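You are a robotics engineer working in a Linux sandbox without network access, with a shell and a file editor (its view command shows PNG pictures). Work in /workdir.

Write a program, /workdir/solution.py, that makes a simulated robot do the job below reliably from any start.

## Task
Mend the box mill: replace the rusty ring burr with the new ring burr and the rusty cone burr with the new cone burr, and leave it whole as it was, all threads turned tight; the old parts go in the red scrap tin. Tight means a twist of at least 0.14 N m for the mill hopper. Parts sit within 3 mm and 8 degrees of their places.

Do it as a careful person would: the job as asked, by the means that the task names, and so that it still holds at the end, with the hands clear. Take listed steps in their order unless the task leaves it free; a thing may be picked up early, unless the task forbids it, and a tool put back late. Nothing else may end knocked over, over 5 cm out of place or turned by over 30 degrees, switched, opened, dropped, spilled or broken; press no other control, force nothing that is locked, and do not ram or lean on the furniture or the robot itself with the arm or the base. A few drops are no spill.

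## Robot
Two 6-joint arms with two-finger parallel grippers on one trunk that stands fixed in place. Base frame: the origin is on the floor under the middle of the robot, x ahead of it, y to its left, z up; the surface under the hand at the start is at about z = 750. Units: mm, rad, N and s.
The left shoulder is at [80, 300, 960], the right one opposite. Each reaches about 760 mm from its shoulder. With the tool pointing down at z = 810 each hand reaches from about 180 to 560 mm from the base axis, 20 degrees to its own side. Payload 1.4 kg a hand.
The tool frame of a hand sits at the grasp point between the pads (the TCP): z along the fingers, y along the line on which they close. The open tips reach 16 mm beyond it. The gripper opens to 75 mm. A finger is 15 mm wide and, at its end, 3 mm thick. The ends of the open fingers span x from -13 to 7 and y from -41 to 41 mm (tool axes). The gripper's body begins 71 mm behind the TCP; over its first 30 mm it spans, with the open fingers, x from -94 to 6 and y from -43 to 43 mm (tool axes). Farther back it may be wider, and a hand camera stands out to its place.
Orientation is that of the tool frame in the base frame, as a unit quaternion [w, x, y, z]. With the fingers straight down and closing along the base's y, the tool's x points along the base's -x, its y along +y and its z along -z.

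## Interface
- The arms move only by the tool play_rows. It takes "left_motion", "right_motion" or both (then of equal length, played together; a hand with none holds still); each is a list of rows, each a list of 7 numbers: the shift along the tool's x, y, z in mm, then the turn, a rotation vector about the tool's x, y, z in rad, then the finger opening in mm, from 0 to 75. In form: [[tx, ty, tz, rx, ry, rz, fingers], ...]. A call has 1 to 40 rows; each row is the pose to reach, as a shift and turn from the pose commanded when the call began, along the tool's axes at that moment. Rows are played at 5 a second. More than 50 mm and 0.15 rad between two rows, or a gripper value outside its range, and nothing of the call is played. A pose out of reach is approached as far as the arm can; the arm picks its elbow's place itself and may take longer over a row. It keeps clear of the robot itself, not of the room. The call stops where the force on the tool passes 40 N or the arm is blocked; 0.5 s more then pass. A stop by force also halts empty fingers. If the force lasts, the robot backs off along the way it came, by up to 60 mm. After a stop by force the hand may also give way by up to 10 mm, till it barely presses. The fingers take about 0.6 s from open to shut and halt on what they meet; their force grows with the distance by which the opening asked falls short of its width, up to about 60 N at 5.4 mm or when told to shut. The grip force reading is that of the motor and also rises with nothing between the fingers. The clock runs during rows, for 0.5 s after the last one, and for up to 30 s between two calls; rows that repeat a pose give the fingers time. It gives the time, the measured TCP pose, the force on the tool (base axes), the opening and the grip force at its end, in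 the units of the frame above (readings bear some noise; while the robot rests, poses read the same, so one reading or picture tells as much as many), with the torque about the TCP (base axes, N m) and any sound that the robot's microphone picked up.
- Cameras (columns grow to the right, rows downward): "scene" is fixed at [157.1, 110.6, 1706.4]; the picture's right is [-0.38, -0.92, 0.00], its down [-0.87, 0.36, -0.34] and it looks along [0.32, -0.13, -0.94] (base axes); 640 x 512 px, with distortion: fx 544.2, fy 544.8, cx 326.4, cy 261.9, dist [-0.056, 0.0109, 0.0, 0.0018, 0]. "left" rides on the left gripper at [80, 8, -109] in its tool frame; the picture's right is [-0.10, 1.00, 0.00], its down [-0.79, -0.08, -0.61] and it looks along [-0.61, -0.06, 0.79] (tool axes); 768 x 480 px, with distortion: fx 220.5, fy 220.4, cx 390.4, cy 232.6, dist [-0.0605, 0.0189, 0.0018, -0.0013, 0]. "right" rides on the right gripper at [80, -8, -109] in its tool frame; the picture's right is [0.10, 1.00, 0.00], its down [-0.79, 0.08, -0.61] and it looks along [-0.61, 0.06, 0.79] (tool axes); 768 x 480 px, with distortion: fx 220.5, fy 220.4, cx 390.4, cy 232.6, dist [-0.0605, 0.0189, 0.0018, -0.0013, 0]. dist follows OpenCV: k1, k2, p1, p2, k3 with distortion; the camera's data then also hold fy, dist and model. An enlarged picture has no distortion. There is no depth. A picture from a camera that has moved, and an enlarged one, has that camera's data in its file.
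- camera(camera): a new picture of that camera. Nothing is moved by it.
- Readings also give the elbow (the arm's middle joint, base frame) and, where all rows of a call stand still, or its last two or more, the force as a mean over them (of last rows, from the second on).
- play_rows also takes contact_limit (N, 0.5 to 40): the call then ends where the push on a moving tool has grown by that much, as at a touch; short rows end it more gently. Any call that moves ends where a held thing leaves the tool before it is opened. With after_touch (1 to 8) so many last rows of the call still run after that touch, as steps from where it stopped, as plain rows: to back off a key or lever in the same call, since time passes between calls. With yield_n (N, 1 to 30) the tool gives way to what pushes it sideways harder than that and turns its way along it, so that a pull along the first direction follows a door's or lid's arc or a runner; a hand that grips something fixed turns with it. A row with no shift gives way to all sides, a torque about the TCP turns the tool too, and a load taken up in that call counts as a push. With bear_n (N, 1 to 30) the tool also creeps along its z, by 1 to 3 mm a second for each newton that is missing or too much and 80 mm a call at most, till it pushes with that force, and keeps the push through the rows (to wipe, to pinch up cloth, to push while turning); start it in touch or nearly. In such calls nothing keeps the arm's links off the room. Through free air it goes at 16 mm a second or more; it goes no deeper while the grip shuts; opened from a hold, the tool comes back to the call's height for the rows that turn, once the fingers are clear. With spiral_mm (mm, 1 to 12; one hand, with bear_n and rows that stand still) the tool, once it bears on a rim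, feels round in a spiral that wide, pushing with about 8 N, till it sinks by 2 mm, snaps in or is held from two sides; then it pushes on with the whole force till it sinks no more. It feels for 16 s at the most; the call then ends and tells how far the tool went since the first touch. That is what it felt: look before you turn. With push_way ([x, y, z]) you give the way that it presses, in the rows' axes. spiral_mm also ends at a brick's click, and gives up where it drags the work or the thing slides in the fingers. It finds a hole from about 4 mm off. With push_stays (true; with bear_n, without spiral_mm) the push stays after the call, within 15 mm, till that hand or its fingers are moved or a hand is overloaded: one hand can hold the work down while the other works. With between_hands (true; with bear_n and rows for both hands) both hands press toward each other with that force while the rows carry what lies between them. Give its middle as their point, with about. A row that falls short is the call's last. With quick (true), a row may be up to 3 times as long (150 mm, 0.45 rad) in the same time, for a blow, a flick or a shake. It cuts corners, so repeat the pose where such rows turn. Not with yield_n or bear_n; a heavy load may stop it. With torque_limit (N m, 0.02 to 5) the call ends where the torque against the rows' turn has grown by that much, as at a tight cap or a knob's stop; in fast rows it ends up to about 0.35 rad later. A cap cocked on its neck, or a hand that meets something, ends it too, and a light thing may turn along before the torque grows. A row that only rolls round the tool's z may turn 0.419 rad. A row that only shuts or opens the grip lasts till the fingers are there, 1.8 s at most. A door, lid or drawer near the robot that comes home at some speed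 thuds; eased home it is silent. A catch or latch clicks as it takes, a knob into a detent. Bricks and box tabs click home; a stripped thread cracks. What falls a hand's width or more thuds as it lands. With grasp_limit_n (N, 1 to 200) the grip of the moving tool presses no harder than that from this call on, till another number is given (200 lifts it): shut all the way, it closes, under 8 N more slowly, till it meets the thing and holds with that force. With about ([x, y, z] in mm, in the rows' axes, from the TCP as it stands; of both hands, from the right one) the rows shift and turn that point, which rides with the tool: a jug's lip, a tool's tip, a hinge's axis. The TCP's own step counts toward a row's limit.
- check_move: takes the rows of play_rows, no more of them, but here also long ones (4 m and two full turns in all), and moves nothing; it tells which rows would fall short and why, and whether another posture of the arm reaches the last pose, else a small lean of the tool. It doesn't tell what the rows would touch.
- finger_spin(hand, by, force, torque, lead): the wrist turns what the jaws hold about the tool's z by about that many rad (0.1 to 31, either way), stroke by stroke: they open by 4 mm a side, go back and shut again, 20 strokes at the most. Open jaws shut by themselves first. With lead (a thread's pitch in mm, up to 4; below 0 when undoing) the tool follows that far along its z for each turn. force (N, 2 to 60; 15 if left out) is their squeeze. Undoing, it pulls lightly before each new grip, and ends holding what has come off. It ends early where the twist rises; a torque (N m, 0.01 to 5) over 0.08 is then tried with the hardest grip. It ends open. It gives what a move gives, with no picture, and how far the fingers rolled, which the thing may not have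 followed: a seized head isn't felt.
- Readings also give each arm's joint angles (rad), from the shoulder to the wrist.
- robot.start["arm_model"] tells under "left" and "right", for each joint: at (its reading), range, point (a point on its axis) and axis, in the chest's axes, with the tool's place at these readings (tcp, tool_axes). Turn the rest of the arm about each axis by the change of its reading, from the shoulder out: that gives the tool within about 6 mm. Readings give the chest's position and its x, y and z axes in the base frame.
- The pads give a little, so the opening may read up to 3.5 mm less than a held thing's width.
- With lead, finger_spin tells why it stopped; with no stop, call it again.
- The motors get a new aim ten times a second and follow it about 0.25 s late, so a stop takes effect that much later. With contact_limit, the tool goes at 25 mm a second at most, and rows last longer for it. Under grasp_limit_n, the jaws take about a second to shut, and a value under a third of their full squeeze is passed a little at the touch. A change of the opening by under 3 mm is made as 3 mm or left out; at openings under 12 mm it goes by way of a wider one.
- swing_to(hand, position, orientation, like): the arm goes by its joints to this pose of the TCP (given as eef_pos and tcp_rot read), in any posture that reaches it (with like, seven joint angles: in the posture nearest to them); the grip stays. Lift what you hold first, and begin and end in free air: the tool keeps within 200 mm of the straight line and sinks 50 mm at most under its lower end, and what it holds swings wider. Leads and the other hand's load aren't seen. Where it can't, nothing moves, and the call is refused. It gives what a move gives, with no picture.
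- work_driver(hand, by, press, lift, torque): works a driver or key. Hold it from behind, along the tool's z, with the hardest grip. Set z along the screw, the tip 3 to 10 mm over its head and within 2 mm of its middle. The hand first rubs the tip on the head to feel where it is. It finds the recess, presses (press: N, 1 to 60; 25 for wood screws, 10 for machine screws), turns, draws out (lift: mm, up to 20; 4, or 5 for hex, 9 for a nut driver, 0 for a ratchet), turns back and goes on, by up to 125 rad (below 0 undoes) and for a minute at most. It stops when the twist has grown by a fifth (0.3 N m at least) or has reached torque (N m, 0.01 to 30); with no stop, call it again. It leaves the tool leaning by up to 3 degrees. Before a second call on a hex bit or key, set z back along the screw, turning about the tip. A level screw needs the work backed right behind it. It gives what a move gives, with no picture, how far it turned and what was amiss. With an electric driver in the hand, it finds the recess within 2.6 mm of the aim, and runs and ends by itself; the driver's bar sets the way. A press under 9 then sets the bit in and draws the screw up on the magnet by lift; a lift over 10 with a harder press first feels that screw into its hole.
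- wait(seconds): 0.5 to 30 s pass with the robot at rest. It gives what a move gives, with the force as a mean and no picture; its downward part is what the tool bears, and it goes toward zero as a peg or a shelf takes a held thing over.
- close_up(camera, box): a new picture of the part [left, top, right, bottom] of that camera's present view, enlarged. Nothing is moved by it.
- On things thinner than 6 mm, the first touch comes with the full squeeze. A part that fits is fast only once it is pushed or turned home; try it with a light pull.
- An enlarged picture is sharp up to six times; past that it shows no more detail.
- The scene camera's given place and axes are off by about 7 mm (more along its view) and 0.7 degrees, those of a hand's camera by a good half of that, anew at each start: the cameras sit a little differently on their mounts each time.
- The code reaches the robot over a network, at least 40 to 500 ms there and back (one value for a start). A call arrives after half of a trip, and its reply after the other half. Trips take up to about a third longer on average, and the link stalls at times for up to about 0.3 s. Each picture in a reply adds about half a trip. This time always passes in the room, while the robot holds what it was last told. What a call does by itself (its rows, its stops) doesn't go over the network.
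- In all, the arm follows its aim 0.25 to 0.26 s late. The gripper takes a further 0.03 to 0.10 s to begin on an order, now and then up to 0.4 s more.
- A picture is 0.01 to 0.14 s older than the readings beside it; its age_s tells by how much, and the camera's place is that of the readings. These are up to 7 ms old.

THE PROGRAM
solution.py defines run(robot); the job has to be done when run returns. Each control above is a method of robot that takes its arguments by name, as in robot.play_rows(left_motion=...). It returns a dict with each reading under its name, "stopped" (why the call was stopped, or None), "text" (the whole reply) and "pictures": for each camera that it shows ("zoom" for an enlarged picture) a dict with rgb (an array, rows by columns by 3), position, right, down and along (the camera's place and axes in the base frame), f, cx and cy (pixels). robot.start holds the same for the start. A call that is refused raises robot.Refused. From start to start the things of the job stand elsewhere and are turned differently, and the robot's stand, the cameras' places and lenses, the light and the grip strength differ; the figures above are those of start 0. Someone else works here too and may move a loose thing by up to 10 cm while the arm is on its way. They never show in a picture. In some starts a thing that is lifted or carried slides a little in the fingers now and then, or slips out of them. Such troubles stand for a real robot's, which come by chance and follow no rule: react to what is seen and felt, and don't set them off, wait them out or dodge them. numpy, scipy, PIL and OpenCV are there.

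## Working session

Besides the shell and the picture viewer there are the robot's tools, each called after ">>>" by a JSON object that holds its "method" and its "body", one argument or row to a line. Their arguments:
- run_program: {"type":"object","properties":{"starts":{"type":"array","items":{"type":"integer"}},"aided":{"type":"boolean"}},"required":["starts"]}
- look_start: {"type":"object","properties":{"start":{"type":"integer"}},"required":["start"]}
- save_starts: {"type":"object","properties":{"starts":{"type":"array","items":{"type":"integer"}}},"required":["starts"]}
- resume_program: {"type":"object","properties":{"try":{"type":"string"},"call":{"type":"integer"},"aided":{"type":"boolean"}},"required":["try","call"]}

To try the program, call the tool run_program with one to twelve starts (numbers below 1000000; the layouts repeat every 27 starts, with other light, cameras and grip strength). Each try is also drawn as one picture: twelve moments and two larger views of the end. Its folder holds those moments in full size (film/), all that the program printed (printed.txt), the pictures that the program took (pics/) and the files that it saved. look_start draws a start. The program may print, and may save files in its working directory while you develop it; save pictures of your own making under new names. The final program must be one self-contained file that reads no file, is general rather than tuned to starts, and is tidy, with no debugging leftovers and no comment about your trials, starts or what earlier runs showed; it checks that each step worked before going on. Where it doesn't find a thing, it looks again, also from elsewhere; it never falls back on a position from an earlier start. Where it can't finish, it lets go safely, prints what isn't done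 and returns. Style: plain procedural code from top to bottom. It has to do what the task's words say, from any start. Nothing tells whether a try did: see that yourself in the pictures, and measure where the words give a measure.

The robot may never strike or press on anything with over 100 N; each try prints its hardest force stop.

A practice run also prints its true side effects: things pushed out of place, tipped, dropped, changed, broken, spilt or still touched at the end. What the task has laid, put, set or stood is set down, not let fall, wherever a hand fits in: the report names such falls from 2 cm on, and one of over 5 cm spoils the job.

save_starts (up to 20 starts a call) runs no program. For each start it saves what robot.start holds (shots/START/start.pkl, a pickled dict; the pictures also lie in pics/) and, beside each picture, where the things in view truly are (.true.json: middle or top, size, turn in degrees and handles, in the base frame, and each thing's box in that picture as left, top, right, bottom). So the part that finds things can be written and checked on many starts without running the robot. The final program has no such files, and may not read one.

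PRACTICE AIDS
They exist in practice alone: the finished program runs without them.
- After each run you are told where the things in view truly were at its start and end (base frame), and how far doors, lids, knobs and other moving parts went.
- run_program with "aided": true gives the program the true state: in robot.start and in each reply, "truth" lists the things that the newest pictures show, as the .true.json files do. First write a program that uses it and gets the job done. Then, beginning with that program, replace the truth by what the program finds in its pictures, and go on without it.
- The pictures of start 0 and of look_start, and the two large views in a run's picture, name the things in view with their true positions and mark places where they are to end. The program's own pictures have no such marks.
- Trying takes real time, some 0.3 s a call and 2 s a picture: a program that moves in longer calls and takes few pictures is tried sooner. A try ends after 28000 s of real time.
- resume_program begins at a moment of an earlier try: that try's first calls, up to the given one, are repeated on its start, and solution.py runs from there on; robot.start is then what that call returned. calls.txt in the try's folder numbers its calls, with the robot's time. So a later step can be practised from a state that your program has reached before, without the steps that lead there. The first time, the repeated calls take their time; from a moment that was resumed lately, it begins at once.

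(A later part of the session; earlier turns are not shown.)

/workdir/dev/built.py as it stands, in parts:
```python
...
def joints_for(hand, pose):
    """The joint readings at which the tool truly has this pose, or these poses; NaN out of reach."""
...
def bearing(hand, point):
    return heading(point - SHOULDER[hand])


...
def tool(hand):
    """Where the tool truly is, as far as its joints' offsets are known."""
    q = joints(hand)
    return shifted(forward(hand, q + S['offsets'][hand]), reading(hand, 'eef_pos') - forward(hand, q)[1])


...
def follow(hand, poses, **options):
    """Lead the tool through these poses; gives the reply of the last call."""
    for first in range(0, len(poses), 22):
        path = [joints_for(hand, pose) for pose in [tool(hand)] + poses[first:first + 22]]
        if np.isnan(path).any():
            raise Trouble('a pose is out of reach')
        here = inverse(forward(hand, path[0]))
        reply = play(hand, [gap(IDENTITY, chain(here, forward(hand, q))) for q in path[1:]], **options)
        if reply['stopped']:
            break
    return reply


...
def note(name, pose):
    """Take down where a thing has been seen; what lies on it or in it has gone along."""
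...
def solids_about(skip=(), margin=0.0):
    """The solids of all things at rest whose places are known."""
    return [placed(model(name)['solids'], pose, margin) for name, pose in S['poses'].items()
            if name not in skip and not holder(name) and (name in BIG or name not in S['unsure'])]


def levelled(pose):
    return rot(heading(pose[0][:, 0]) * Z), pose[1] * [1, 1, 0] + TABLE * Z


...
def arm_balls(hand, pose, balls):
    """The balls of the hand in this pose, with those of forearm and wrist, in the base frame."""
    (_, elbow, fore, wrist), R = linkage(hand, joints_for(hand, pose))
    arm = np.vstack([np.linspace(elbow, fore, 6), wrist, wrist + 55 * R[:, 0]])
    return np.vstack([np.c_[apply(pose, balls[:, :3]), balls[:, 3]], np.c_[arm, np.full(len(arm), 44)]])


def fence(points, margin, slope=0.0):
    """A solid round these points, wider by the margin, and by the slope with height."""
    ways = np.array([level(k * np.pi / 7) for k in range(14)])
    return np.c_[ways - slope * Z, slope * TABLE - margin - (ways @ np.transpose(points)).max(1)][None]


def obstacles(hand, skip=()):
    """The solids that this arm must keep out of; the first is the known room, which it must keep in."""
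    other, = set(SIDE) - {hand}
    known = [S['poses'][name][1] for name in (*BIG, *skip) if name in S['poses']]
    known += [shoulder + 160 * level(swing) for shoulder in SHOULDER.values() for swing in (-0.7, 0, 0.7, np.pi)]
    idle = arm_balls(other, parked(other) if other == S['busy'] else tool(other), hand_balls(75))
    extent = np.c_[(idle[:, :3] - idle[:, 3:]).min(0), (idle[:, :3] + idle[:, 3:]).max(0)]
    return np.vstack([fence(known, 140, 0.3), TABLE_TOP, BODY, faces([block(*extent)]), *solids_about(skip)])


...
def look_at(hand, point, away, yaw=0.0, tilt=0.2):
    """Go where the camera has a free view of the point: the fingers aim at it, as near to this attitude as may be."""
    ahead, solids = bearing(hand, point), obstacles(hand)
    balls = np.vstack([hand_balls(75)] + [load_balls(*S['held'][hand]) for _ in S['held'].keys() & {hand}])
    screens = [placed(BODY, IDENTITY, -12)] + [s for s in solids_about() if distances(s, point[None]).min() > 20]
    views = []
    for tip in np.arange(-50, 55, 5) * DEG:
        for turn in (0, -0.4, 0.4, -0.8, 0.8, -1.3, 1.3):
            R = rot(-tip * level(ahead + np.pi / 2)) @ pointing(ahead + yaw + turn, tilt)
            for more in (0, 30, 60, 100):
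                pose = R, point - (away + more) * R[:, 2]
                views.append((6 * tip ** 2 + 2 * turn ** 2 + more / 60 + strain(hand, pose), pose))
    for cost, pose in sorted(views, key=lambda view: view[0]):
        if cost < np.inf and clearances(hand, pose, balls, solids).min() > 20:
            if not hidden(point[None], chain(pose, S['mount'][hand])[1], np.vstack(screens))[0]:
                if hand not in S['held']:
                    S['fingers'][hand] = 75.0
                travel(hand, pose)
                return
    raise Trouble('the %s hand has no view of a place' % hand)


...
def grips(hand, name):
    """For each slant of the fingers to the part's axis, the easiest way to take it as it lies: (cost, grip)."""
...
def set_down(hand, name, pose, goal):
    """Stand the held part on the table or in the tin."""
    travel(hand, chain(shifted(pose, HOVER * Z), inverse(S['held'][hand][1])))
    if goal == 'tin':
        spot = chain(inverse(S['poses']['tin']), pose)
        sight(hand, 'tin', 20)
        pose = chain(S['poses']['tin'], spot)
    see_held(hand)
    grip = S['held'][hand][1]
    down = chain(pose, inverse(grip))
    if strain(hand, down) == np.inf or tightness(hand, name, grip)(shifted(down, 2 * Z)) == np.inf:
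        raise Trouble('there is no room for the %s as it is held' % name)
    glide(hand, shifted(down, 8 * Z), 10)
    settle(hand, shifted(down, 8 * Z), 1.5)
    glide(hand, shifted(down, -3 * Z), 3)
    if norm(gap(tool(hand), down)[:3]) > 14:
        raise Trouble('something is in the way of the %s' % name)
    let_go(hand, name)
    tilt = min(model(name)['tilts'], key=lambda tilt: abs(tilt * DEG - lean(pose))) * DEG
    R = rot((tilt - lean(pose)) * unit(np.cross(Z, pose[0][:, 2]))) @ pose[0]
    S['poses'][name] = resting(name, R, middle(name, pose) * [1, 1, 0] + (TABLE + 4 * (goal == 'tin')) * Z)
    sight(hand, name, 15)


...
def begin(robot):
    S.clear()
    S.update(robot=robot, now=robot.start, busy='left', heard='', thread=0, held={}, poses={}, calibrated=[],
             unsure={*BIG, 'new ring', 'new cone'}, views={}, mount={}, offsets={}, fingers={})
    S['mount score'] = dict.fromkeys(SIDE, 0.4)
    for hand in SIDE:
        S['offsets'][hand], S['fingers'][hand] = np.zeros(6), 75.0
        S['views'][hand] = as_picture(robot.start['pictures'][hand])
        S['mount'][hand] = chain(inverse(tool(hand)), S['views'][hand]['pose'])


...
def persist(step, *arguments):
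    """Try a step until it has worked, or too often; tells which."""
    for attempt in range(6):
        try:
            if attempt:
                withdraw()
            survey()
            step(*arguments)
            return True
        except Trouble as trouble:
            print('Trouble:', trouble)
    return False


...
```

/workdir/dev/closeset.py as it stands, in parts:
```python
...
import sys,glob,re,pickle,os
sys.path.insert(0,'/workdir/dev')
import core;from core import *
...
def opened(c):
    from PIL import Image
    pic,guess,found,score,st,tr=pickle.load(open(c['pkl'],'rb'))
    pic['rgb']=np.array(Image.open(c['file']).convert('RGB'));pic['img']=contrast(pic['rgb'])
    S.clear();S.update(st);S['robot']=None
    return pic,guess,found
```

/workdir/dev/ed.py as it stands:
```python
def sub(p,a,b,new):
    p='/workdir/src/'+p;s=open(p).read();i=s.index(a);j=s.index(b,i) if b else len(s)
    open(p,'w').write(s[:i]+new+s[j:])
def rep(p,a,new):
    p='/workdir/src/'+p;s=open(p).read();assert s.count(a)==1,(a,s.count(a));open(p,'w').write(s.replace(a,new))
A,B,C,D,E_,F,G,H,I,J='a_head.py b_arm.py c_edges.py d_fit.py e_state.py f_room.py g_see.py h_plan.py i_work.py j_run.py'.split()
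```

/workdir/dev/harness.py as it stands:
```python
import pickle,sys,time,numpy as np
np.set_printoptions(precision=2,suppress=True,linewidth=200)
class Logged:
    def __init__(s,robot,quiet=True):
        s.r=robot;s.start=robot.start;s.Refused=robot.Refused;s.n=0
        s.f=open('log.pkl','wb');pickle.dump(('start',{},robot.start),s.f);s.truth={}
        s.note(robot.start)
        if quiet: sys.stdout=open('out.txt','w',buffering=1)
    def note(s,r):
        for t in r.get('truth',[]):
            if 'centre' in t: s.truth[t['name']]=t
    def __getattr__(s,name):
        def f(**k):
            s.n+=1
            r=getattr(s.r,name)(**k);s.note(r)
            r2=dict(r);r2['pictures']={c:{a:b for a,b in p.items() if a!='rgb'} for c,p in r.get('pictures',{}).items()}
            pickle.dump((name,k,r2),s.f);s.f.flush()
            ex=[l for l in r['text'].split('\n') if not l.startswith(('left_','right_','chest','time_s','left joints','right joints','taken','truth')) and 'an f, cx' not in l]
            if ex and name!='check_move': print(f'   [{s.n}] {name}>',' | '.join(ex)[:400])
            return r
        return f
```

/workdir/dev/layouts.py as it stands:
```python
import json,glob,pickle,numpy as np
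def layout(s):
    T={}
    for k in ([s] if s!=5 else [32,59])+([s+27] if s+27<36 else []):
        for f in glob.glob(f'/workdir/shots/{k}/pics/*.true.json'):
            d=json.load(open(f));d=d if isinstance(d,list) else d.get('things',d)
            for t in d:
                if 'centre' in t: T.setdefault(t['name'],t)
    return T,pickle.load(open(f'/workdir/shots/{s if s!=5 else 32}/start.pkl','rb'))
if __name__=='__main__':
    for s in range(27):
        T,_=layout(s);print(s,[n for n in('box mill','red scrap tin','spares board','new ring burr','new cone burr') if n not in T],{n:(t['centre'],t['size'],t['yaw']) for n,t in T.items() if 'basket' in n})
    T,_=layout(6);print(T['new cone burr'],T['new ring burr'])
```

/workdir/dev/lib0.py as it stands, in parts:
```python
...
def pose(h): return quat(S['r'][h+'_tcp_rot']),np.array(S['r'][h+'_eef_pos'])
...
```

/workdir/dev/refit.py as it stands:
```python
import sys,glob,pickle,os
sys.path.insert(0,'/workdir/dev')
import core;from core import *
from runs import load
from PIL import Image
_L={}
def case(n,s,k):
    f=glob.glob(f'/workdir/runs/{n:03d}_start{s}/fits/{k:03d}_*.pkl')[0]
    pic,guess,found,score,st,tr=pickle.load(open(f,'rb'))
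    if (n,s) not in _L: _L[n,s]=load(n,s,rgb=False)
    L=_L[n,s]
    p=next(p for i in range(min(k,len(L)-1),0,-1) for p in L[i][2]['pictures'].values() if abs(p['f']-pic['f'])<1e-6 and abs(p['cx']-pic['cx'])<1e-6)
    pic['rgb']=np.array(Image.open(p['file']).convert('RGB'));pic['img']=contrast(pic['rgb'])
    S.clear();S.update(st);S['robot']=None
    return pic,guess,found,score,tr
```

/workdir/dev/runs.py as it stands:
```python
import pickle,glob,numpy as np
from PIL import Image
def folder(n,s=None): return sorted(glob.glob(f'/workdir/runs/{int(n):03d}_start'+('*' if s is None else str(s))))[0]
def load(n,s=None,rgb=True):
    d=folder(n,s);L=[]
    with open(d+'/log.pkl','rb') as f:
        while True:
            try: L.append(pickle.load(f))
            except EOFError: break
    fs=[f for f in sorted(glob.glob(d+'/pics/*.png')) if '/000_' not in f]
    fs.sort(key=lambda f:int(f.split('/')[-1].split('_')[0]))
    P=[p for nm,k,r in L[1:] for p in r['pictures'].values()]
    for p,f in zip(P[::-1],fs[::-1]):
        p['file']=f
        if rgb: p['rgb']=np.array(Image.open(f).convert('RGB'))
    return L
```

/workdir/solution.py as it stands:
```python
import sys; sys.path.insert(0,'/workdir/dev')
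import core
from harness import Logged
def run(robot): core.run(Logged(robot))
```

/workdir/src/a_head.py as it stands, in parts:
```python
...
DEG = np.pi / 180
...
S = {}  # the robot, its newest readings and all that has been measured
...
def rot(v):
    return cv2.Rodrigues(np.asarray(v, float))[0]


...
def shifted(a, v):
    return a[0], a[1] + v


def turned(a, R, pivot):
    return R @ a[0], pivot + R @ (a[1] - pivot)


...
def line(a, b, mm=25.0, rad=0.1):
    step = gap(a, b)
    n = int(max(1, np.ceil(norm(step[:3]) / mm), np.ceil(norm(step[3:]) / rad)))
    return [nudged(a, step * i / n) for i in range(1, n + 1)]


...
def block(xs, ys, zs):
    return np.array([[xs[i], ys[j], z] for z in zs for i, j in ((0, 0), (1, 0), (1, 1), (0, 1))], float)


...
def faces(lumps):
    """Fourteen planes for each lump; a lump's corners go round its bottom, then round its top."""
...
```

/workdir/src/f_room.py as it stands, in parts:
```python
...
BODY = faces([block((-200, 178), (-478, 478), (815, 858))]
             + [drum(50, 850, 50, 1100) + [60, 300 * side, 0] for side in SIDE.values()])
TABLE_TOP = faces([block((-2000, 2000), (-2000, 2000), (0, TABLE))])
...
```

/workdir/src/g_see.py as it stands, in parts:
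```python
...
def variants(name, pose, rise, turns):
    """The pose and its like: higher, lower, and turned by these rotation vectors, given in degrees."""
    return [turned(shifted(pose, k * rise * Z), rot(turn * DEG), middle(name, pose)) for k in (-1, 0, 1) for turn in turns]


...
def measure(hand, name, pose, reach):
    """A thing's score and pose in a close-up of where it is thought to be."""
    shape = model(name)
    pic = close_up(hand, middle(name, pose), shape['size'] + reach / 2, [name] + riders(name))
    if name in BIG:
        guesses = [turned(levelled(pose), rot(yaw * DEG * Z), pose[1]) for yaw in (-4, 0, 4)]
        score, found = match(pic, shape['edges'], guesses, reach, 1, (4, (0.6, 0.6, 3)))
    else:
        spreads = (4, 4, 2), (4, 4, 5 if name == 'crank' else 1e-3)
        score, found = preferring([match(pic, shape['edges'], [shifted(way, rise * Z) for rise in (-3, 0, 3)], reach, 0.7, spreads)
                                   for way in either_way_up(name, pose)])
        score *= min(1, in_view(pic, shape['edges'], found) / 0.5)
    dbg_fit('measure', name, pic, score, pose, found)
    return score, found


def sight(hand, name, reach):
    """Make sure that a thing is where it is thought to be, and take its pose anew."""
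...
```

```bash
cd /workdir; cat > /tmp/e5.py <<'EOF'
import sys;sys.path.insert(0,'/workdir/dev')
from ed import *
rep(G,"""        guesses = [turned(levelled(pose), rot(yaw * DEG * Z), pose[1]) for yaw in (-4, 0, 4)]
""","""        guesses = variants(name, levelled(pose), 5, [-4 * Z, 0 * Z, 4 * Z])
""")
rep(G,"""[shifted(way, rise * Z) for rise in (-3, 0, 3)], reach, 0.7""","""variants(name, way, 3, [0 * Z]), reach, 0.7""")
rep(I,"sight(hand, 'tin', 20)","sight(hand, 'tin', 32)")
rep(B,"""        path = [joints_for(hand, pose) for pose in [tool(hand)] + poses[first:first + 22]]
""","""        lead = [tool(hand)] + line(tool(hand), poses[first], 45, 0.14)
        path = [joints_for(hand, pose) for pose in lead + poses[first + 1:first + 22]]
""")
rep(F,"fence(known, 140, 0.3), TABLE_TOP, BODY, faces([block(*extent)]), *solids_about(skip)])","room, TABLE_TOP, BODY, faces([block(*extent)]), *solids_about(skip)])")
rep(F,"    idle = arm_balls(","    room = fence(known, 140 + 12 * S['attempt'], 0.3)\n    idle = arm_balls(")
rep(F,"""    ahead, solids = bearing(hand, point), obstacles(hand)
""","""    ahead, solids = bearing(hand, point), obstacles(hand)
    yaw += 0.15 * S['attempt'] * (-1) ** S['attempt']  # each new attempt looks from elsewhere
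""")
rep(J,"""    for attempt in range(6):
        try:
            if attempt:
""","""    for S['attempt'] in range(6):
        try:
            if S['attempt']:
""")
rep(J,"heard='', thread=0,","heard='', thread=0, attempt=0,")
EOF
python3 /tmp/e5.py; python3 - <<'EOF'
import sys;sys.path.insert(0,'/workdir/dev')
from ed import *
rep(J,"""    for S['attempt'] in range(6):
        try:
            if S['attempt']:
""","""    for attempt in range(6):
        S['attempt'] = attempt
        try:
            if attempt:
""")
EOF
sed -i "s/    S.clear();S.update(st);S\['robot'\]=None/    S.clear();S.update(st);S['robot']=None;S.setdefault('attempt',0)/" dev/refit.py dev/closeset.py
cat > /tmp/p1.py <<'EOF'
import sys;sys.path.insert(0,'/workdir/dev')
from refit import *
pic,guess,found,score,tr=case(29,85,72);L=load(29,85,rgb=False)
S['now']=next(L[j][2] for j in range(72,0,-1) if 'left_eef_pos' in L[j][2]);note('new cone',found)
for d in(0,3,6,10):
  for S['attempt'] in(0,1,2,3,5):
    S['poses']['new cone']=shifted(found,d*Y);g=grips('right','new cone');print(d,S['attempt'],[(round(float(c),1),round(np.arccos(min(1,-gr[0][2,2]))/DEG)) for c,gr in g])
EOF
python3 /tmp/p1.py
```

```text
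0 0 []
0 1 [(2.5, 20)]
0 2 [(2.4, 20)]
0 3 [(2.7, 25), (1.7, 25), (2.3, 20)]
0 5 [(1.6, 35), (1.8, 35), (1.7, 30), (1.7, 30), (2.6, 25), (1.6, 25), (2.3, 20)]
3 0 []
3 1 []
3 2 []
3 3 []
3 5 [(2.0, 35), (2.5, 30)]
6 0 []
6 1 []
6 2 []
6 3 []
6 5 []
10 0 []
10 1 []
10 2 []
10 3 []
10 5 []
```

```bash
cd /workdir; sed -i "s/140 + 12 \* S\['attempt'\]/140 + 25 * S['attempt']/" src/f_room.py; python3 /tmp/p1.py | cut -c1-150; grep -E 'PLAN new cone|travel|held new cone' runs/026_start31/out.txt | sed -n '12,24p' | cut -c1-200
```

```text
0 0 []
0 1 [(3.3, 25), (2.4, 20)]
0 2 [(1.8, 30), (1.7, 30), (2.7, 25), (1.6, 25), (2.3, 20)]
0 3 [(3.4, 45), (1.7, 40), (1.7, 40), (1.5, 35), (1.5, 35), (1.7, 30), (1.6, 30), (2.6, 25), (1.6, 25), (2.3, 20)]
0 5 [(2.5, 50), (2.4, 50), (1.8, 45), (1.7, 45), (1.6, 40), (1.5, 40), (1.4, 35), (1.4, 35), (1.7, 30), (1.6, 30), (2.6, 25), (1.6, 25), (2.3, 20)]
3 0 []
3 1 []
3 2 [(2.6, 30)]
3 3 [(2.0, 40), (1.9, 35), (2.5, 30)]
3 5 [(2.6, 50), (2.0, 45), (1.8, 40), (1.8, 35), (2.5, 30)]
6 0 []
6 1 []
6 2 []
6 3 []
6 5 []
10 0 []
10 1 []
10 2 []
10 3 []
10 5 []
[28] travel right [ 178.5  -436.34  917.62] rise 0 margin 30 rows 7
[30] travel right [ 133.46 -479.55  915.46] rise 225 margin 14 rows 24
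[33] travel right [ 178.5  -436.34  917.62] rise 225 margin 14 rows 24
[36] travel right [ 201.55 -480.79  852.05] rise 0 margin 30 rows 16
[38] travel right [ 212.28 -482.22  828.15] rise 0 margin 30 rows 6
[46] travel right [259.42  17.06 819.61] rise 175 margin 30 rows 32
[54] travel right [ 178.31 -443.15  916.27] rise 75 margin 30 rows 35
[57] travel right [ 179.11 -437.48  917.62] rise 0 margin 30 rows 4
[59] travel right [ 134.05 -480.66  915.46] rise 225 margin 14 rows 24
[62] travel right [ 179.11 -437.48  917.62] rise 175 margin 14 rows 23
[65] travel right [  99.41 -486.16  892.28] rise 225 margin 14 rows 16
[67] PLAN new cone right -> table 2.95 slant 15 | from [ 105. -489.  811.] tilt 13 q [2.24 0.77 1.55 0.18] | to [260. -96. 791.] tilt 15 q [ 1.86  0.84  1.72 -0.58] lean 0
[67] travel right [ 105.04 -512.79  850.72] rise 0 margin 30 rows 10
```

```bash
cd /workdir; timeout 550 python3 dev/fake.py q 0 4; cp dev/sol_drop.py solution.py
```

```text
##### 0 calls 296 pics 94 t 519 cpu 23 {'basket': 127} plans 20
##### 4 calls 286 pics 90 t 507 cpu 21 {'basket': 81} plans 20
```

>>> {"method": "run_program", "body": {
  "starts": [111,112,114,115,117,119,120,122,126,127,128,129],
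  "aided": true
}}

```text
start 111: the program ran to its end; ended at 3541 s after 1369 calls; force stops 0; side effects: none; picture: runs/030_start111/film.png
truly, at the start (base frame, mm): box mill middle [549.0, 174.0, 826.0], turned -145.0 degrees; new ring burr middle [516.0, -193.0, 776.0], turned 178.0 degrees; new cone burr middle [454.0, -273.0, 783.0], turned -63.0 degrees; mill hopper middle [549.0, 174.0, 860.0], turned -145.0 degrees; mill crank middle [521.0, 154.0, 906.0], turned -145.0 degrees; rusty ring burr middle [549.0, 174.0, 845.0], turned -145.0 degrees; rusty cone burr middle [549.0, 174.0, 852.0], turned -145.0 degrees; red scrap tin top [442.0, -61.0, 754.0], turned 54.0 degrees; spares board middle [488.0, -250.0, 758.0], turned -90.0 degrees; red scrap tin middle [442.0, -61.0, 764.0], turned 54.0 degrees; shallow washing basket middle [410.0, 640.0, 772.0], turned 0.0 degrees; blue gym shorts middle [420.0, 648.0, 785.0], its own corners (two of the hem, then the upper outer ends) [[451.0, 691.0, 755.0], [353.0, 671.0, 755.0], [354.0, 709.0, 774.0], [430.0, 758.0, 756.0]], the middle of its top edge [334.0, 646.0, 807.0], 21% lying open
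truly, at the end (base frame, mm): box mill middle [548.0, 174.0, 826.0], turned -146.0 degrees; new ring burr middle [548.0, 174.0, 845.0], turned -128.0 degrees; new cone burr middle [548.0, 173.0, 852.0], turned 54.0 degrees; mill hopper middle [548.0, 174.0, 860.0], turned -86.0 degrees; mill crank middle [410.0, 47.0, 761.0], turned 4.0 degrees; rusty ring burr middle [448.0, -57.0, 764.0], turned 167.0 degrees; rusty cone burr middle [417.0, -54.0, 771.0], turned -169.0 degrees; red scrap tin top [442.0, -61.0, 754.0], turned 54.0 degrees; blue gym shorts middle [420.0, 648.0, 785.0], its own corners (two of the hem, then the upper outer ends) [[451.0, 691.0, 755.0], [353.0, 671.0, 755.0], [354.0, 709.0, 774.0], [430.0, 758.0, 756.0]], the middle of its top edge [334.0, 646.0, 807.0], 21% lying open; shallow washing basket middle [410.0, 640.0, 772.0], turned 0.0 degrees; spares board middle [488.0, -250.0, 758.0], turned -90.0 degrees

start 112: the program ran to its end; ended at 835 s after 389 calls; force stops 0; side effects: none; picture: runs/030_start112/film.png
truly, at the start (base frame, mm): box mill middle [416.0, -60.0, 826.0], turned -176.0 degrees; new ring burr middle [218.0, -479.0, 771.0], turned -102.0 degrees; new cone burr middle [116.0, -486.0, 783.0], turned 33.0 degrees; mill hopper middle [416.0, -60.0, 860.0], turned -176.0 degrees; mill crank middle [381.0, -62.0, 906.0], turned -176.0 degrees; rusty ring burr middle [416.0, -60.0, 845.0], turned -176.0 degrees; rusty cone burr middle [416.0, -60.0, 852.0], turned -176.0 degrees; red scrap tin top [303.0, -266.0, 754.0], turned -166.0 degrees; red scrap tin middle [303.0, -266.0, 764.0], turned -166.0 degrees; box mill leaflet middle [537.0, -537.0, 883.0], turned -135.0 degrees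; spares board middle [168.0, -451.0, 758.0], turned -135.0 degrees; shallow washing basket middle [742.0, 233.0, 772.0], turned -45.0 degrees; blue gym shorts middle [755.0, 232.0, 785.0], its own corners (two of the hem, then the upper outer ends) [[808.0, 240.0, 755.0], [724.0, 295.0, 755.0], [752.0, 322.0, 774.0], [840.0, 303.0, 756.0]], the middle of its top edge [693.0, 292.0, 807.0], 21% lying open
truly, at the end (base frame, mm): box mill middle [414.0, -61.0, 826.0], turned -177.0 degrees; new ring burr middle [415.0, -61.0, 845.0], turned -23.0 degrees; new cone burr middle [414.0, -60.0, 852.0], turned 152.0 degrees; mill hopper middle [414.0, -61.0, 860.0], turned -157.0 degrees; mill crank middle [380.0, -62.0, 906.0], turned -178.0 degrees; rusty cone burr middle [316.0, -264.0, 771.0], turned 147.0 degrees; spares board middle [168.0, -451.0, 758.0], turned -135.0 degrees; box mill leaflet middle [537.0, -537.0, 883.0], turned -135.0 degrees; red scrap tin middle [303.0, -266.0, 764.0], turned -166.0 degrees

start 114: the program ran to its end; ended at 2072 s after 836 calls; force stops 0; side effects: bm old cone was dropped, not set down; picture: runs/030_start114/film.png
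truly, at the start (base frame, mm): box mill middle [456.0, 351.0, 826.0], turned -76.0 degrees; new ring burr middle [447.0, -158.0, 776.0], turned -126.0 degrees; new cone burr middle [566.0, -107.0, 759.0], turned 107.0 degrees; mill hopper middle [456.0, 351.0, 860.0], turned -76.0 degrees; mill crank middle [465.0, 317.0, 906.0], turned -76.0 degrees; rusty ring burr middle [456.0, 351.0, 845.0], turned -76.0 degrees; rusty cone burr middle [456.0, 351.0, 852.0], turned -76.0 degrees; red scrap tin top [482.0, 36.0, 754.0], turned 113.0 degrees; spares board middle [488.0, -150.0, 758.0], turned -90.0 degrees; shallow washing basket middle [410.0, 740.0, 772.0], turned 0.0 degrees; blue gym shorts middle [420.0, 748.0, 785.0], its own corners (two of the hem, then the upper outer ends) [[451.0, 791.0, 755.0], [353.0, 771.0, 755.0], [354.0, 809.0, 774.0], [430.0, 858.0, 756.0]], the middle of its top edge [334.0, 746.0, 807.0], 21% lying open; red scrap tin middle [482.0, 36.0, 764.0], turned 113.0 degrees
truly, at the end (base frame, mm): box mill middle [456.0, 351.0, 826.0], turned -76.0 degrees; new ring burr middle [317.0, 40.0, 760.0], turned -25.0 degrees; new cone burr middle [395.0, 180.0, 767.0], turned 53.0 degrees; mill hopper middle [385.0, 460.0, 775.0], turned 34.0 degrees; mill crank middle [483.0, 206.0, 765.0], turned -30.0 degrees; rusty ring burr middle [456.0, 351.0, 845.0], turned -76.0 degrees; rusty cone burr middle [457.0, 351.0, 852.0], turned -72.0 degrees; red scrap tin top [482.0, 36.0, 754.0], turned 113.0 degrees; blue gym shorts middle [420.0, 748.0, 785.0], its own corners (two of the hem, then the upper outer ends) [[451.0, 791.0, 755.0], [353.0, 771.0, 755.0], [354.0, 809.0, 774.0], [430.0, 858.0, 756.0]], the middle of its top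 edge [334.0, 746.0, 807.0], 21% lying open; shallow washing basket middle [410.0, 740.0, 772.0], turned 0.0 degrees; spares board middle [488.0, -150.0, 758.0], turned -90.0 degrees

start 115: the program ran to its end; ended at 284 s after 128 calls; force stops 0; side effects: none; picture: runs/030_start115/film.png
truly, at the start (base frame, mm): box mill middle [443.0, 236.0, 826.0], turned -76.0 degrees; new ring burr middle [472.0, -187.0, 776.0], turned -5.0 degrees; new cone burr middle [452.0, -133.0, 783.0], turned -4.0 degrees; mill hopper middle [443.0, 236.0, 860.0], turned -76.0 degrees; mill crank middle [452.0, 203.0, 906.0], turned -76.0 degrees; rusty ring burr middle [443.0, 236.0, 845.0], turned -76.0 degrees; rusty cone burr middle [443.0, 236.0, 852.0], turned -76.0 degrees; red scrap tin top [456.0, -26.0, 754.0], turned 165.0 degrees; spares board middle [488.0, -200.0, 758.0], turned -90.0 degrees; red scrap tin middle [456.0, -26.0, 764.0], turned 165.0 degrees; shallow washing basket middle [410.0, 690.0, 772.0], turned 0.0 degrees; blue gym shorts middle [420.0, 698.0, 785.0], its own corners (two of the hem, then the upper outer ends) [[451.0, 741.0, 755.0], [353.0, 721.0, 755.0], [354.0, 759.0, 774.0], [430.0, 808.0, 756.0]], the middle of its top edge [334.0, 696.0, 807.0], 21% lying open
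truly, at the end (base frame, mm): box mill middle [443.0, 236.0, 826.0], turned -76.0 degrees; new ring burr middle [308.0, 64.0, 760.0], turned 45.0 degrees; new cone burr middle [346.0, 146.0, 767.0], turned 27.0 degrees; mill hopper middle [443.0, 236.0, 860.0], turned -76.0 degrees; mill crank middle [517.0, 74.0, 760.0], turned 85.0 degrees; rusty ring burr middle [443.0, 236.0, 845.0], turned -76.0 degrees; rusty cone burr middle [443.0, 236.0, 852.0], turned -76.0 degrees; red scrap tin top [456.0, -26.0, 754.0], turned 165.0 degrees; blue gym shorts middle [420.0, 698.0, 785.0], its own corners (two of the hem, then the upper outer ends) [[451.0, 741.0, 755.0], [353.0, 721.0, 755.0], [354.0, 759.0, 774.0], [430.0, 808.0, 756.0]], the middle of its top edge [334.0, 696.0, 807.0], 21% lying open; shallow washing basket middle [410.0, 690.0, 772.0], turned 0.0 degrees; spares board middle [488.0, -200.0, 758.0], turned -90.0 degrees

start 117: the program ran to its end; ended at 892 s after 430 calls; force stops 0; side effects: bm old cone was dropped, not set down; picture: runs/030_start117/film.png
truly, at the start (base frame, mm): box mill middle [431.0, 229.0, 826.0], turned -53.0 degrees; new ring burr middle [480.0, -145.0, 776.0], turned 44.0 degrees; new cone burr middle [452.0, -226.0, 783.0], turned -103.0 degrees; mill hopper middle [431.0, 229.0, 860.0], turned -53.0 degrees; mill crank middle [451.0, 201.0, 906.0], turned -53.0 degrees; rusty ring burr middle [431.0, 229.0, 845.0], turned -53.0 degrees; rusty cone burr middle [431.0, 229.0, 852.0], turned -53.0 degrees; red scrap tin top [468.0, 2.0, 754.0], turned 37.0 degrees; spares board middle [438.0, -200.0, 758.0], turned -90.0 degrees; red scrap tin middle [468.0, 2.0, 764.0], turned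 37.0 degrees; shallow washing basket middle [360.0, 690.0, 772.0], turned 0.0 degrees; blue gym shorts middle [370.0, 698.0, 785.0], its own corners (two of the hem, then the upper outer ends) [[401.0, 741.0, 755.0], [303.0, 721.0, 755.0], [304.0, 759.0, 774.0], [380.0, 808.0, 756.0]], the middle of its top edge [284.0, 696.0, 807.0], 21% lying open
truly, at the end (base frame, mm): box mill middle [431.0, 230.0, 826.0], turned -54.0 degrees; new ring burr middle [432.0, 230.0, 845.0], turned -159.0 degrees; new cone burr middle [432.0, 230.0, 852.0], turned 41.0 degrees; mill hopper middle [431.0, 230.0, 860.0], turned 60.0 degrees; mill crank middle [452.0, 202.0, 906.0], turned -54.0 degrees; rusty ring burr middle [496.0, 2.0, 764.0], turned 43.0 degrees; rusty cone burr middle [457.0, 4.0, 771.0], turned -90.0 degrees; red scrap tin top [468.0, 2.0, 754.0], turned 38.0 degrees; blue gym shorts middle [370.0, 698.0, 785.0], its own corners (two of the hem, then the upper outer ends) [[401.0, 741.0, 755.0], [303.0, 721.0, 755.0], [304.0, 759.0, 774.0], [380.0, 808.0, 756.0]], the middle of its top edge [284.0, 696.0, 807.0], 21% lying open; shallow washing basket middle [360.0, 690.0, 772.0], turned 0.0 degrees; spares board middle [438.0, -200.0, 758.0], turned -90.0 degrees

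start 119: the program ran to its end; ended at 875 s after 454 calls; force stops 0; side effects: none; picture: runs/030_start119/film.png
truly, at the start (base frame, mm): box mill middle [453.0, 400.0, 826.0], turned -135.0 degrees; new ring burr middle [475.0, -180.0, 771.0], turned -71.0 degrees; new cone burr middle [567.0, -42.0, 759.0], turned 76.0 degrees; mill hopper middle [453.0, 400.0, 860.0], turned -135.0 degrees; mill crank middle [428.0, 375.0, 906.0], turned -135.0 degrees; rusty ring burr middle [453.0, 400.0, 845.0], turned -135.0 degrees; rusty cone burr middle [453.0, 400.0, 852.0], turned -135.0 degrees; red scrap tin top [499.0, 91.0, 754.0], turned 172.0 degrees; spares board middle [488.0, -100.0, 758.0], turned -90.0 degrees; shallow washing basket middle [410.0, 790.0, 772.0], turned 0.0 degrees; blue gym shorts middle [420.0, 798.0, 785.0], its own corners (two of the hem, then the upper outer ends) [[451.0, 841.0, 755.0], [353.0, 821.0, 755.0], [354.0, 859.0, 774.0], [430.0, 908.0, 756.0]], the middle of its top edge [334.0, 796.0, 807.0], 21% lying open; red scrap tin middle [499.0, 91.0, 764.0], turned 172.0 degrees
truly, at the end (base frame, mm): box mill middle [451.0, 400.0, 826.0], turned -136.0 degrees; new ring burr middle [452.0, 400.0, 845.0], turned 19.0 degrees; new cone burr middle [451.0, 400.0, 852.0], turned -129.0 degrees; mill hopper middle [451.0, 400.0, 860.0], turned -116.0 degrees; mill crank middle [426.0, 376.0, 906.0], turned -136.0 degrees; rusty ring burr middle [535.0, 86.0, 764.0], turned -160.0 degrees; rusty cone burr middle [490.0, 93.0, 771.0], turned -159.0 degrees; red scrap tin top [499.0, 91.0, 754.0], turned 172.0 degrees; blue gym shorts middle [420.0, 798.0, 785.0], its own corners (two of the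 hem, then the upper outer ends) [[451.0, 841.0, 755.0], [353.0, 821.0, 755.0], [354.0, 859.0, 774.0], [430.0, 908.0, 756.0]], the middle of its top edge [334.0, 796.0, 807.0], 21% lying open; shallow washing basket middle [410.0, 790.0, 772.0], turned 0.0 degrees

start 120: the program ran to its end; ended at 1705 s after 523 calls; force stops 0; side effects: none; picture: runs/030_start120/film.png
truly, at the start (base frame, mm): box mill middle [485.0, 191.0, 826.0], turned -68.0 degrees; new ring burr middle [457.0, -222.0, 776.0], turned -42.0 degrees; new cone burr middle [488.0, -285.0, 783.0], turned 0.0 degrees; mill hopper middle [485.0, 191.0, 860.0], turned -68.0 degrees; mill crank middle [498.0, 159.0, 906.0], turned -68.0 degrees; red scrap tin top [484.0, -16.0, 754.0], turned 36.0 degrees; spares board middle [488.0, -250.0, 758.0], turned -90.0 degrees; red scrap tin middle [484.0, -16.0, 764.0], turned 36.0 degrees; fork middle [484.0, -252.0, 546.0], turned 15.0 degrees; shallow washing basket middle [410.0, 640.0, 772.0], turned 0.0 degrees; blue gym shorts middle [420.0, 648.0, 785.0], its own corners (two of the hem, then the upper outer ends) [[451.0, 691.0, 755.0], [353.0, 671.0, 755.0], [354.0, 709.0, 774.0], [430.0, 758.0, 756.0]], the middle of its top edge [334.0, 646.0, 807.0], 21% lying open; maple fudge box middle [422.0, -215.0, 444.0], turned -90.0 degrees
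truly, at the end (base frame, mm): box mill middle [485.0, 191.0, 826.0], turned -68.0 degrees; new ring burr middle [304.0, 59.0, 760.0], turned 8.0 degrees; new cone burr middle [325.0, 162.0, 767.0], turned 60.0 degrees; mill hopper middle [485.0, 191.0, 860.0], turned -68.0 degrees; mill crank middle [626.0, -14.0, 761.0], turned 113.0 degrees; red scrap tin top [484.0, -16.0, 754.0], turned 36.0 degrees; blue gym shorts middle [420.0, 648.0, 785.0], its own corners (two of the hem, then the upper outer ends) [[451.0, 691.0, 755.0], [353.0, 671.0, 755.0], [354.0, 709.0, 774.0], [430.0, 758.0, 756.0]], the middle of its top edge [334.0, 646.0, 807.0], 21% lying open; shallow washing basket middle [410.0, 640.0, 772.0], turned 0.0 degrees; spares board middle [488.0, -250.0, 758.0], turned -90.0 degrees

start 122: the program ran to its end; ended at 1057 s after 529 calls; force stops 0; side effects: none; picture: runs/030_start122/film.png
truly, at the start (base frame, mm): box mill middle [512.0, 204.0, 826.0], turned -64.0 degrees; new ring burr middle [529.0, -302.0, 776.0], turned -19.0 degrees; new cone burr middle [407.0, -188.0, 759.0], turned -76.0 degrees; mill hopper middle [512.0, 204.0, 860.0], turned -64.0 degrees; mill crank middle [528.0, 173.0, 906.0], turned -64.0 degrees; rusty ring burr middle [512.0, 204.0, 845.0], turned -64.0 degrees; rusty cone burr middle [512.0, 204.0, 852.0], turned -64.0 degrees; red scrap tin top [561.0, -1.0, 754.0], turned -39.0 degrees; spares board middle [488.0, -250.0, 758.0], turned -90.0 degrees; red scrap tin middle [561.0, -1.0, 764.0], turned -39.0 degrees; shallow washing basket middle [410.0, 640.0, 772.0], turned 0.0 degrees; blue gym shorts middle [420.0, 648.0, 785.0], its own corners (two of the hem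, then the upper outer ends) [[451.0, 691.0, 755.0], [353.0, 671.0, 755.0], [354.0, 709.0, 774.0], [430.0, 758.0, 756.0]], the middle of its top edge [334.0, 646.0, 807.0], 21% lying open
truly, at the end (base frame, mm): box mill middle [512.0, 205.0, 826.0], turned -64.0 degrees; new ring burr middle [513.0, 206.0, 845.0], turned 85.0 degrees; new cone burr middle [512.0, 205.0, 852.0], turned -170.0 degrees; mill hopper middle [512.0, 205.0, 860.0], turned -164.0 degrees; mill crank middle [527.0, 174.0, 906.0], turned -65.0 degrees; rusty ring burr middle [581.0, -2.0, 764.0], turned -58.0 degrees; rusty cone burr middle [538.0, 19.0, 771.0], turned -99.0 degrees; red scrap tin top [561.0, -1.0, 754.0], turned -39.0 degrees; blue gym shorts middle [420.0, 648.0, 785.0], its own corners (two of the hem, then the upper outer ends) [[451.0, 691.0, 755.0], [353.0, 671.0, 755.0], [354.0, 709.0, 774.0], [430.0, 758.0, 756.0]], the middle of its top edge [334.0, 646.0, 807.0], 21% lying open; shallow washing basket middle [410.0, 640.0, 772.0], turned 0.0 degrees; spares board middle [488.0, -250.0, 758.0], turned -90.0 degrees

start 126: the program ran to its end; ended at 769 s after 412 calls; force stops 0; side effects: bm old ring was dropped, not set down; picture: runs/030_start126/film.png
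truly, at the start (base frame, mm): box mill middle [403.0, 236.0, 826.0], turned -117.0 degrees; new ring burr middle [508.0, -148.0, 776.0], turned 130.0 degrees; new cone burr middle [417.0, -107.0, 759.0], turned -112.0 degrees; mill hopper middle [403.0, 236.0, 860.0], turned -117.0 degrees; mill crank middle [388.0, 205.0, 906.0], turned -117.0 degrees; rusty ring burr middle [403.0, 236.0, 845.0], turned -117.0 degrees; rusty cone burr middle [403.0, 236.0, 852.0], turned -117.0 degrees; red scrap tin top [468.0, 44.0, 754.0], turned -180.0 degrees; spares board middle [488.0, -150.0, 758.0], turned -90.0 degrees; red scrap tin middle [468.0, 44.0, 764.0], turned -180.0 degrees
truly, at the end (base frame, mm): box mill middle [403.0, 236.0, 826.0], turned -117.0 degrees; new ring burr middle [403.0, 236.0, 845.0], turned -168.0 degrees; new cone burr middle [403.0, 236.0, 852.0], turned -4.0 degrees; mill hopper middle [403.0, 236.0, 860.0], turned -83.0 degrees; mill crank middle [388.0, 205.0, 906.0], turned -117.0 degrees; rusty ring burr middle [501.0, 46.0, 764.0], turned -101.0 degrees; rusty cone burr middle [460.0, 39.0, 771.0], turned -140.0 degrees; red scrap tin top [468.0, 44.0, 754.0], turned -180.0 degrees; blue gym shorts middle [420.0, 748.0, 785.0], its own corners (two of the hem, then the upper outer ends) [[451.0, 791.0, 755.0], [353.0, 771.0, 755.0], [354.0, 809.0, 774.0], [430.0, 858.0, 756.0]], the middle of its top edge [334.0, 746.0, 807.0], 21% lying open; shallow washing basket middle [410.0, 740.0, 772.0], turned 0.0 degrees; spares board middle [488.0, -150.0, 758.0], turned -90.0 degrees
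/workdir/dev/core.py:33: RuntimeWarning: invalid value encountered in arccos
  dbg('PLAN',name,hand,'->',goal,cost,'slant %.0f'%(np.arccos(-grip[0][2,2])/DEG),'| from',f(chain(S['poses'][name],inverse(grip))),'| to',f(chain(pose,inverse(grip))),'lean %.0f'%(lean(pose)/DEG))

start 127: the program ran to its end; ended at 952 s after 457 calls; force stops 1, the hardest at 40 N; side effects: scrap tin tipped; picture: runs/030_start127/film.png
truly, at the start (base frame, mm): box mill middle [478.0, 259.0, 826.0], turned -127.0 degrees; new ring burr middle [539.0, -190.0, 770.0], turned 174.0 degrees; new cone burr middle [453.0, -290.0, 783.0], turned -51.0 degrees; mill hopper middle [478.0, 259.0, 860.0], turned -127.0 degrees; mill crank middle [457.0, 231.0, 906.0], turned -127.0 degrees; rusty ring burr middle [478.0, 259.0, 845.0], turned -127.0 degrees; rusty cone burr middle [478.0, 259.0, 852.0], turned -127.0 degrees; red scrap tin top [467.0, -70.0, 754.0], turned 81.0 degrees; spares board middle [488.0, -250.0, 758.0], turned -90.0 degrees; blue gym shorts middle [420.0, 648.0, 785.0], its own corners (two of the hem, then the upper outer ends) [[451.0, 691.0, 755.0], [353.0, 671.0, 755.0], [354.0, 709.0, 774.0], [430.0, 758.0, 756.0]], the middle of its top edge [334.0, 646.0, 807.0], 21% lying open; shallow washing basket middle [410.0, 640.0, 772.0], turned 0.0 degrees; red scrap tin middle [467.0, -70.0, 764.0], turned 81.0 degrees
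truly, at the end (base frame, mm): box mill middle [476.0, 258.0, 826.0], turned -127.0 degrees; new ring burr middle [658.0, 213.0, 760.0], turned 112.0 degrees; mill hopper middle [337.0, 197.0, 775.0], turned 175.0 degrees; mill crank middle [377.0, 339.0, 765.0], turned -102.0 degrees; rusty cone burr middle [592.0, 203.0, 761.0], turned -111.0 degrees; red scrap tin top [566.0, 197.0, 810.0], turned 63.0 degrees; blue gym shorts middle [420.0, 648.0, 785.0], its own corners (two of the hem, then the upper outer ends) [[451.0, 691.0, 755.0], [353.0, 671.0, 755.0], [354.0, 709.0, 774.0], [430.0, 758.0, 756.0]], the middle of its top edge [334.0, 646.0, 807.0], 21% lying open; shallow washing basket middle [410.0, 640.0, 772.0], turned 0.0 degrees; spares board middle [488.0, -250.0, 758.0], turned -90.0 degrees; red scrap tin middle [575.0, 192.0, 810.0], turned 63.0 degrees

start 128: the program ran to its end; ended at 918 s after 513 calls; force stops 0; side effects: none; picture: runs/030_start128/film.png
truly, at the start (base frame, mm): box mill middle [491.0, 297.0, 826.0], turned -81.0 degrees; new ring burr middle [461.0, -110.0, 776.0], turned -15.0 degrees; new cone burr middle [565.0, -94.0, 759.0], turned -70.0 degrees; mill hopper middle [491.0, 297.0, 860.0], turned -81.0 degrees; mill crank middle [496.0, 263.0, 906.0], turned -81.0 degrees; rusty ring burr middle [491.0, 297.0, 845.0], turned -81.0 degrees; rusty cone burr middle [491.0, 297.0, 852.0], turned -81.0 degrees; red scrap tin top [475.0, 41.0, 754.0], turned -131.0 degrees; spares board middle [488.0, -150.0, 758.0], turned -90.0 degrees; shallow washing basket middle [410.0, 740.0, 772.0], turned 0.0 degrees; blue gym shorts middle [420.0, 748.0, 785.0], its own corners (two of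 the hem, then the upper outer ends) [[451.0, 791.0, 755.0], [353.0, 771.0, 755.0], [354.0, 809.0, 774.0], [430.0, 858.0, 756.0]], the middle of its top edge [334.0, 746.0, 807.0], 21% lying open; red scrap tin middle [475.0, 41.0, 764.0], turned -131.0 degrees
truly, at the end (base frame, mm): box mill middle [491.0, 297.0, 826.0], turned -82.0 degrees; new ring burr middle [490.0, 298.0, 845.0], turned 11.0 degrees; new cone burr middle [491.0, 297.0, 852.0], turned 162.0 degrees; mill hopper middle [491.0, 297.0, 860.0], turned -54.0 degrees; mill crank middle [496.0, 263.0, 906.0], turned -82.0 degrees; rusty ring burr middle [485.0, 4.0, 764.0], turned -51.0 degrees; rusty cone burr middle [478.0, 39.0, 771.0], turned -112.0 degrees; red scrap tin top [475.0, 41.0, 754.0], turned -131.0 degrees; blue gym shorts middle [420.0, 748.0, 785.0], its own corners (two of the hem, then the upper outer ends) [[451.0, 791.0, 755.0], [353.0, 771.0, 755.0], [354.0, 809.0, 774.0], [430.0, 858.0, 756.0]], the middle of its top edge [334.0, 746.0, 807.0], 21% lying open; shallow washing basket middle [410.0, 740.0, 772.0], turned 0.0 degrees; spares board middle [488.0, -150.0, 758.0], turned -90.0 degrees

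start 129: the program ran to its end; ended at 388 s after 145 calls; force stops 0; side effects: none; picture: runs/030_start129/film.png
truly, at the start (base frame, mm): box mill middle [463.0, 177.0, 826.0], turned -62.0 degrees; new ring burr middle [439.0, -262.0, 770.0], turned -136.0 degrees; new cone burr middle [523.0, -227.0, 783.0], turned 104.0 degrees; mill hopper middle [463.0, 177.0, 860.0], turned -62.0 degrees; mill crank middle [480.0, 147.0, 906.0], turned -62.0 degrees; rusty ring burr middle [463.0, 177.0, 845.0], turned -62.0 degrees; rusty cone burr middle [463.0, 177.0, 852.0], turned -62.0 degrees; red scrap tin top [538.0, -17.0, 754.0], turned -2.0 degrees; spares board middle [488.0, -200.0, 758.0], turned -90.0 degrees; red scrap tin middle [538.0, -17.0, 764.0], turned -2.0 degrees; shallow washing basket middle [410.0, 690.0, 772.0], turned 0.0 degrees; blue gym shorts middle [420.0, 698.0, 785.0], its own corners (two of the hem, then the upper outer ends) [[451.0, 741.0, 755.0], [353.0, 721.0, 755.0], [354.0, 759.0, 774.0], [430.0, 808.0, 756.0]], the middle of its top edge [334.0, 696.0, 807.0], 21% lying open
truly, at the end (base frame, mm): box mill middle [463.0, 177.0, 826.0], turned -62.0 degrees; new ring burr middle [330.0, 39.0, 760.0], turned -65.0 degrees; new cone burr middle [328.0, 142.0, 767.0], turned 171.0 degrees; mill hopper middle [463.0, 177.0, 860.0], turned -62.0 degrees; mill crank middle [607.0, 106.0, 760.0], turned 124.0 degrees; rusty ring burr middle [463.0, 177.0, 845.0], turned -62.0 degrees; rusty cone burr middle [463.0, 177.0, 852.0], turned -62.0 degrees; red scrap tin top [538.0, -17.0, 754.0], turned -2.0 degrees; blue gym shorts middle [420.0, 698.0, 785.0], its own corners (two of the hem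, then the upper outer ends) [[451.0, 741.0, 755.0], [353.0, 721.0, 755.0], [354.0, 759.0, 774.0], [430.0, 808.0, 756.0]], the middle of its top edge [334.0, 696.0, 807.0], 21% lying open; shallow washing basket middle [410.0, 690.0, 772.0], turned 0.0 degrees; spares board middle [488.0, -200.0, 758.0], turned -90.0 degrees
```

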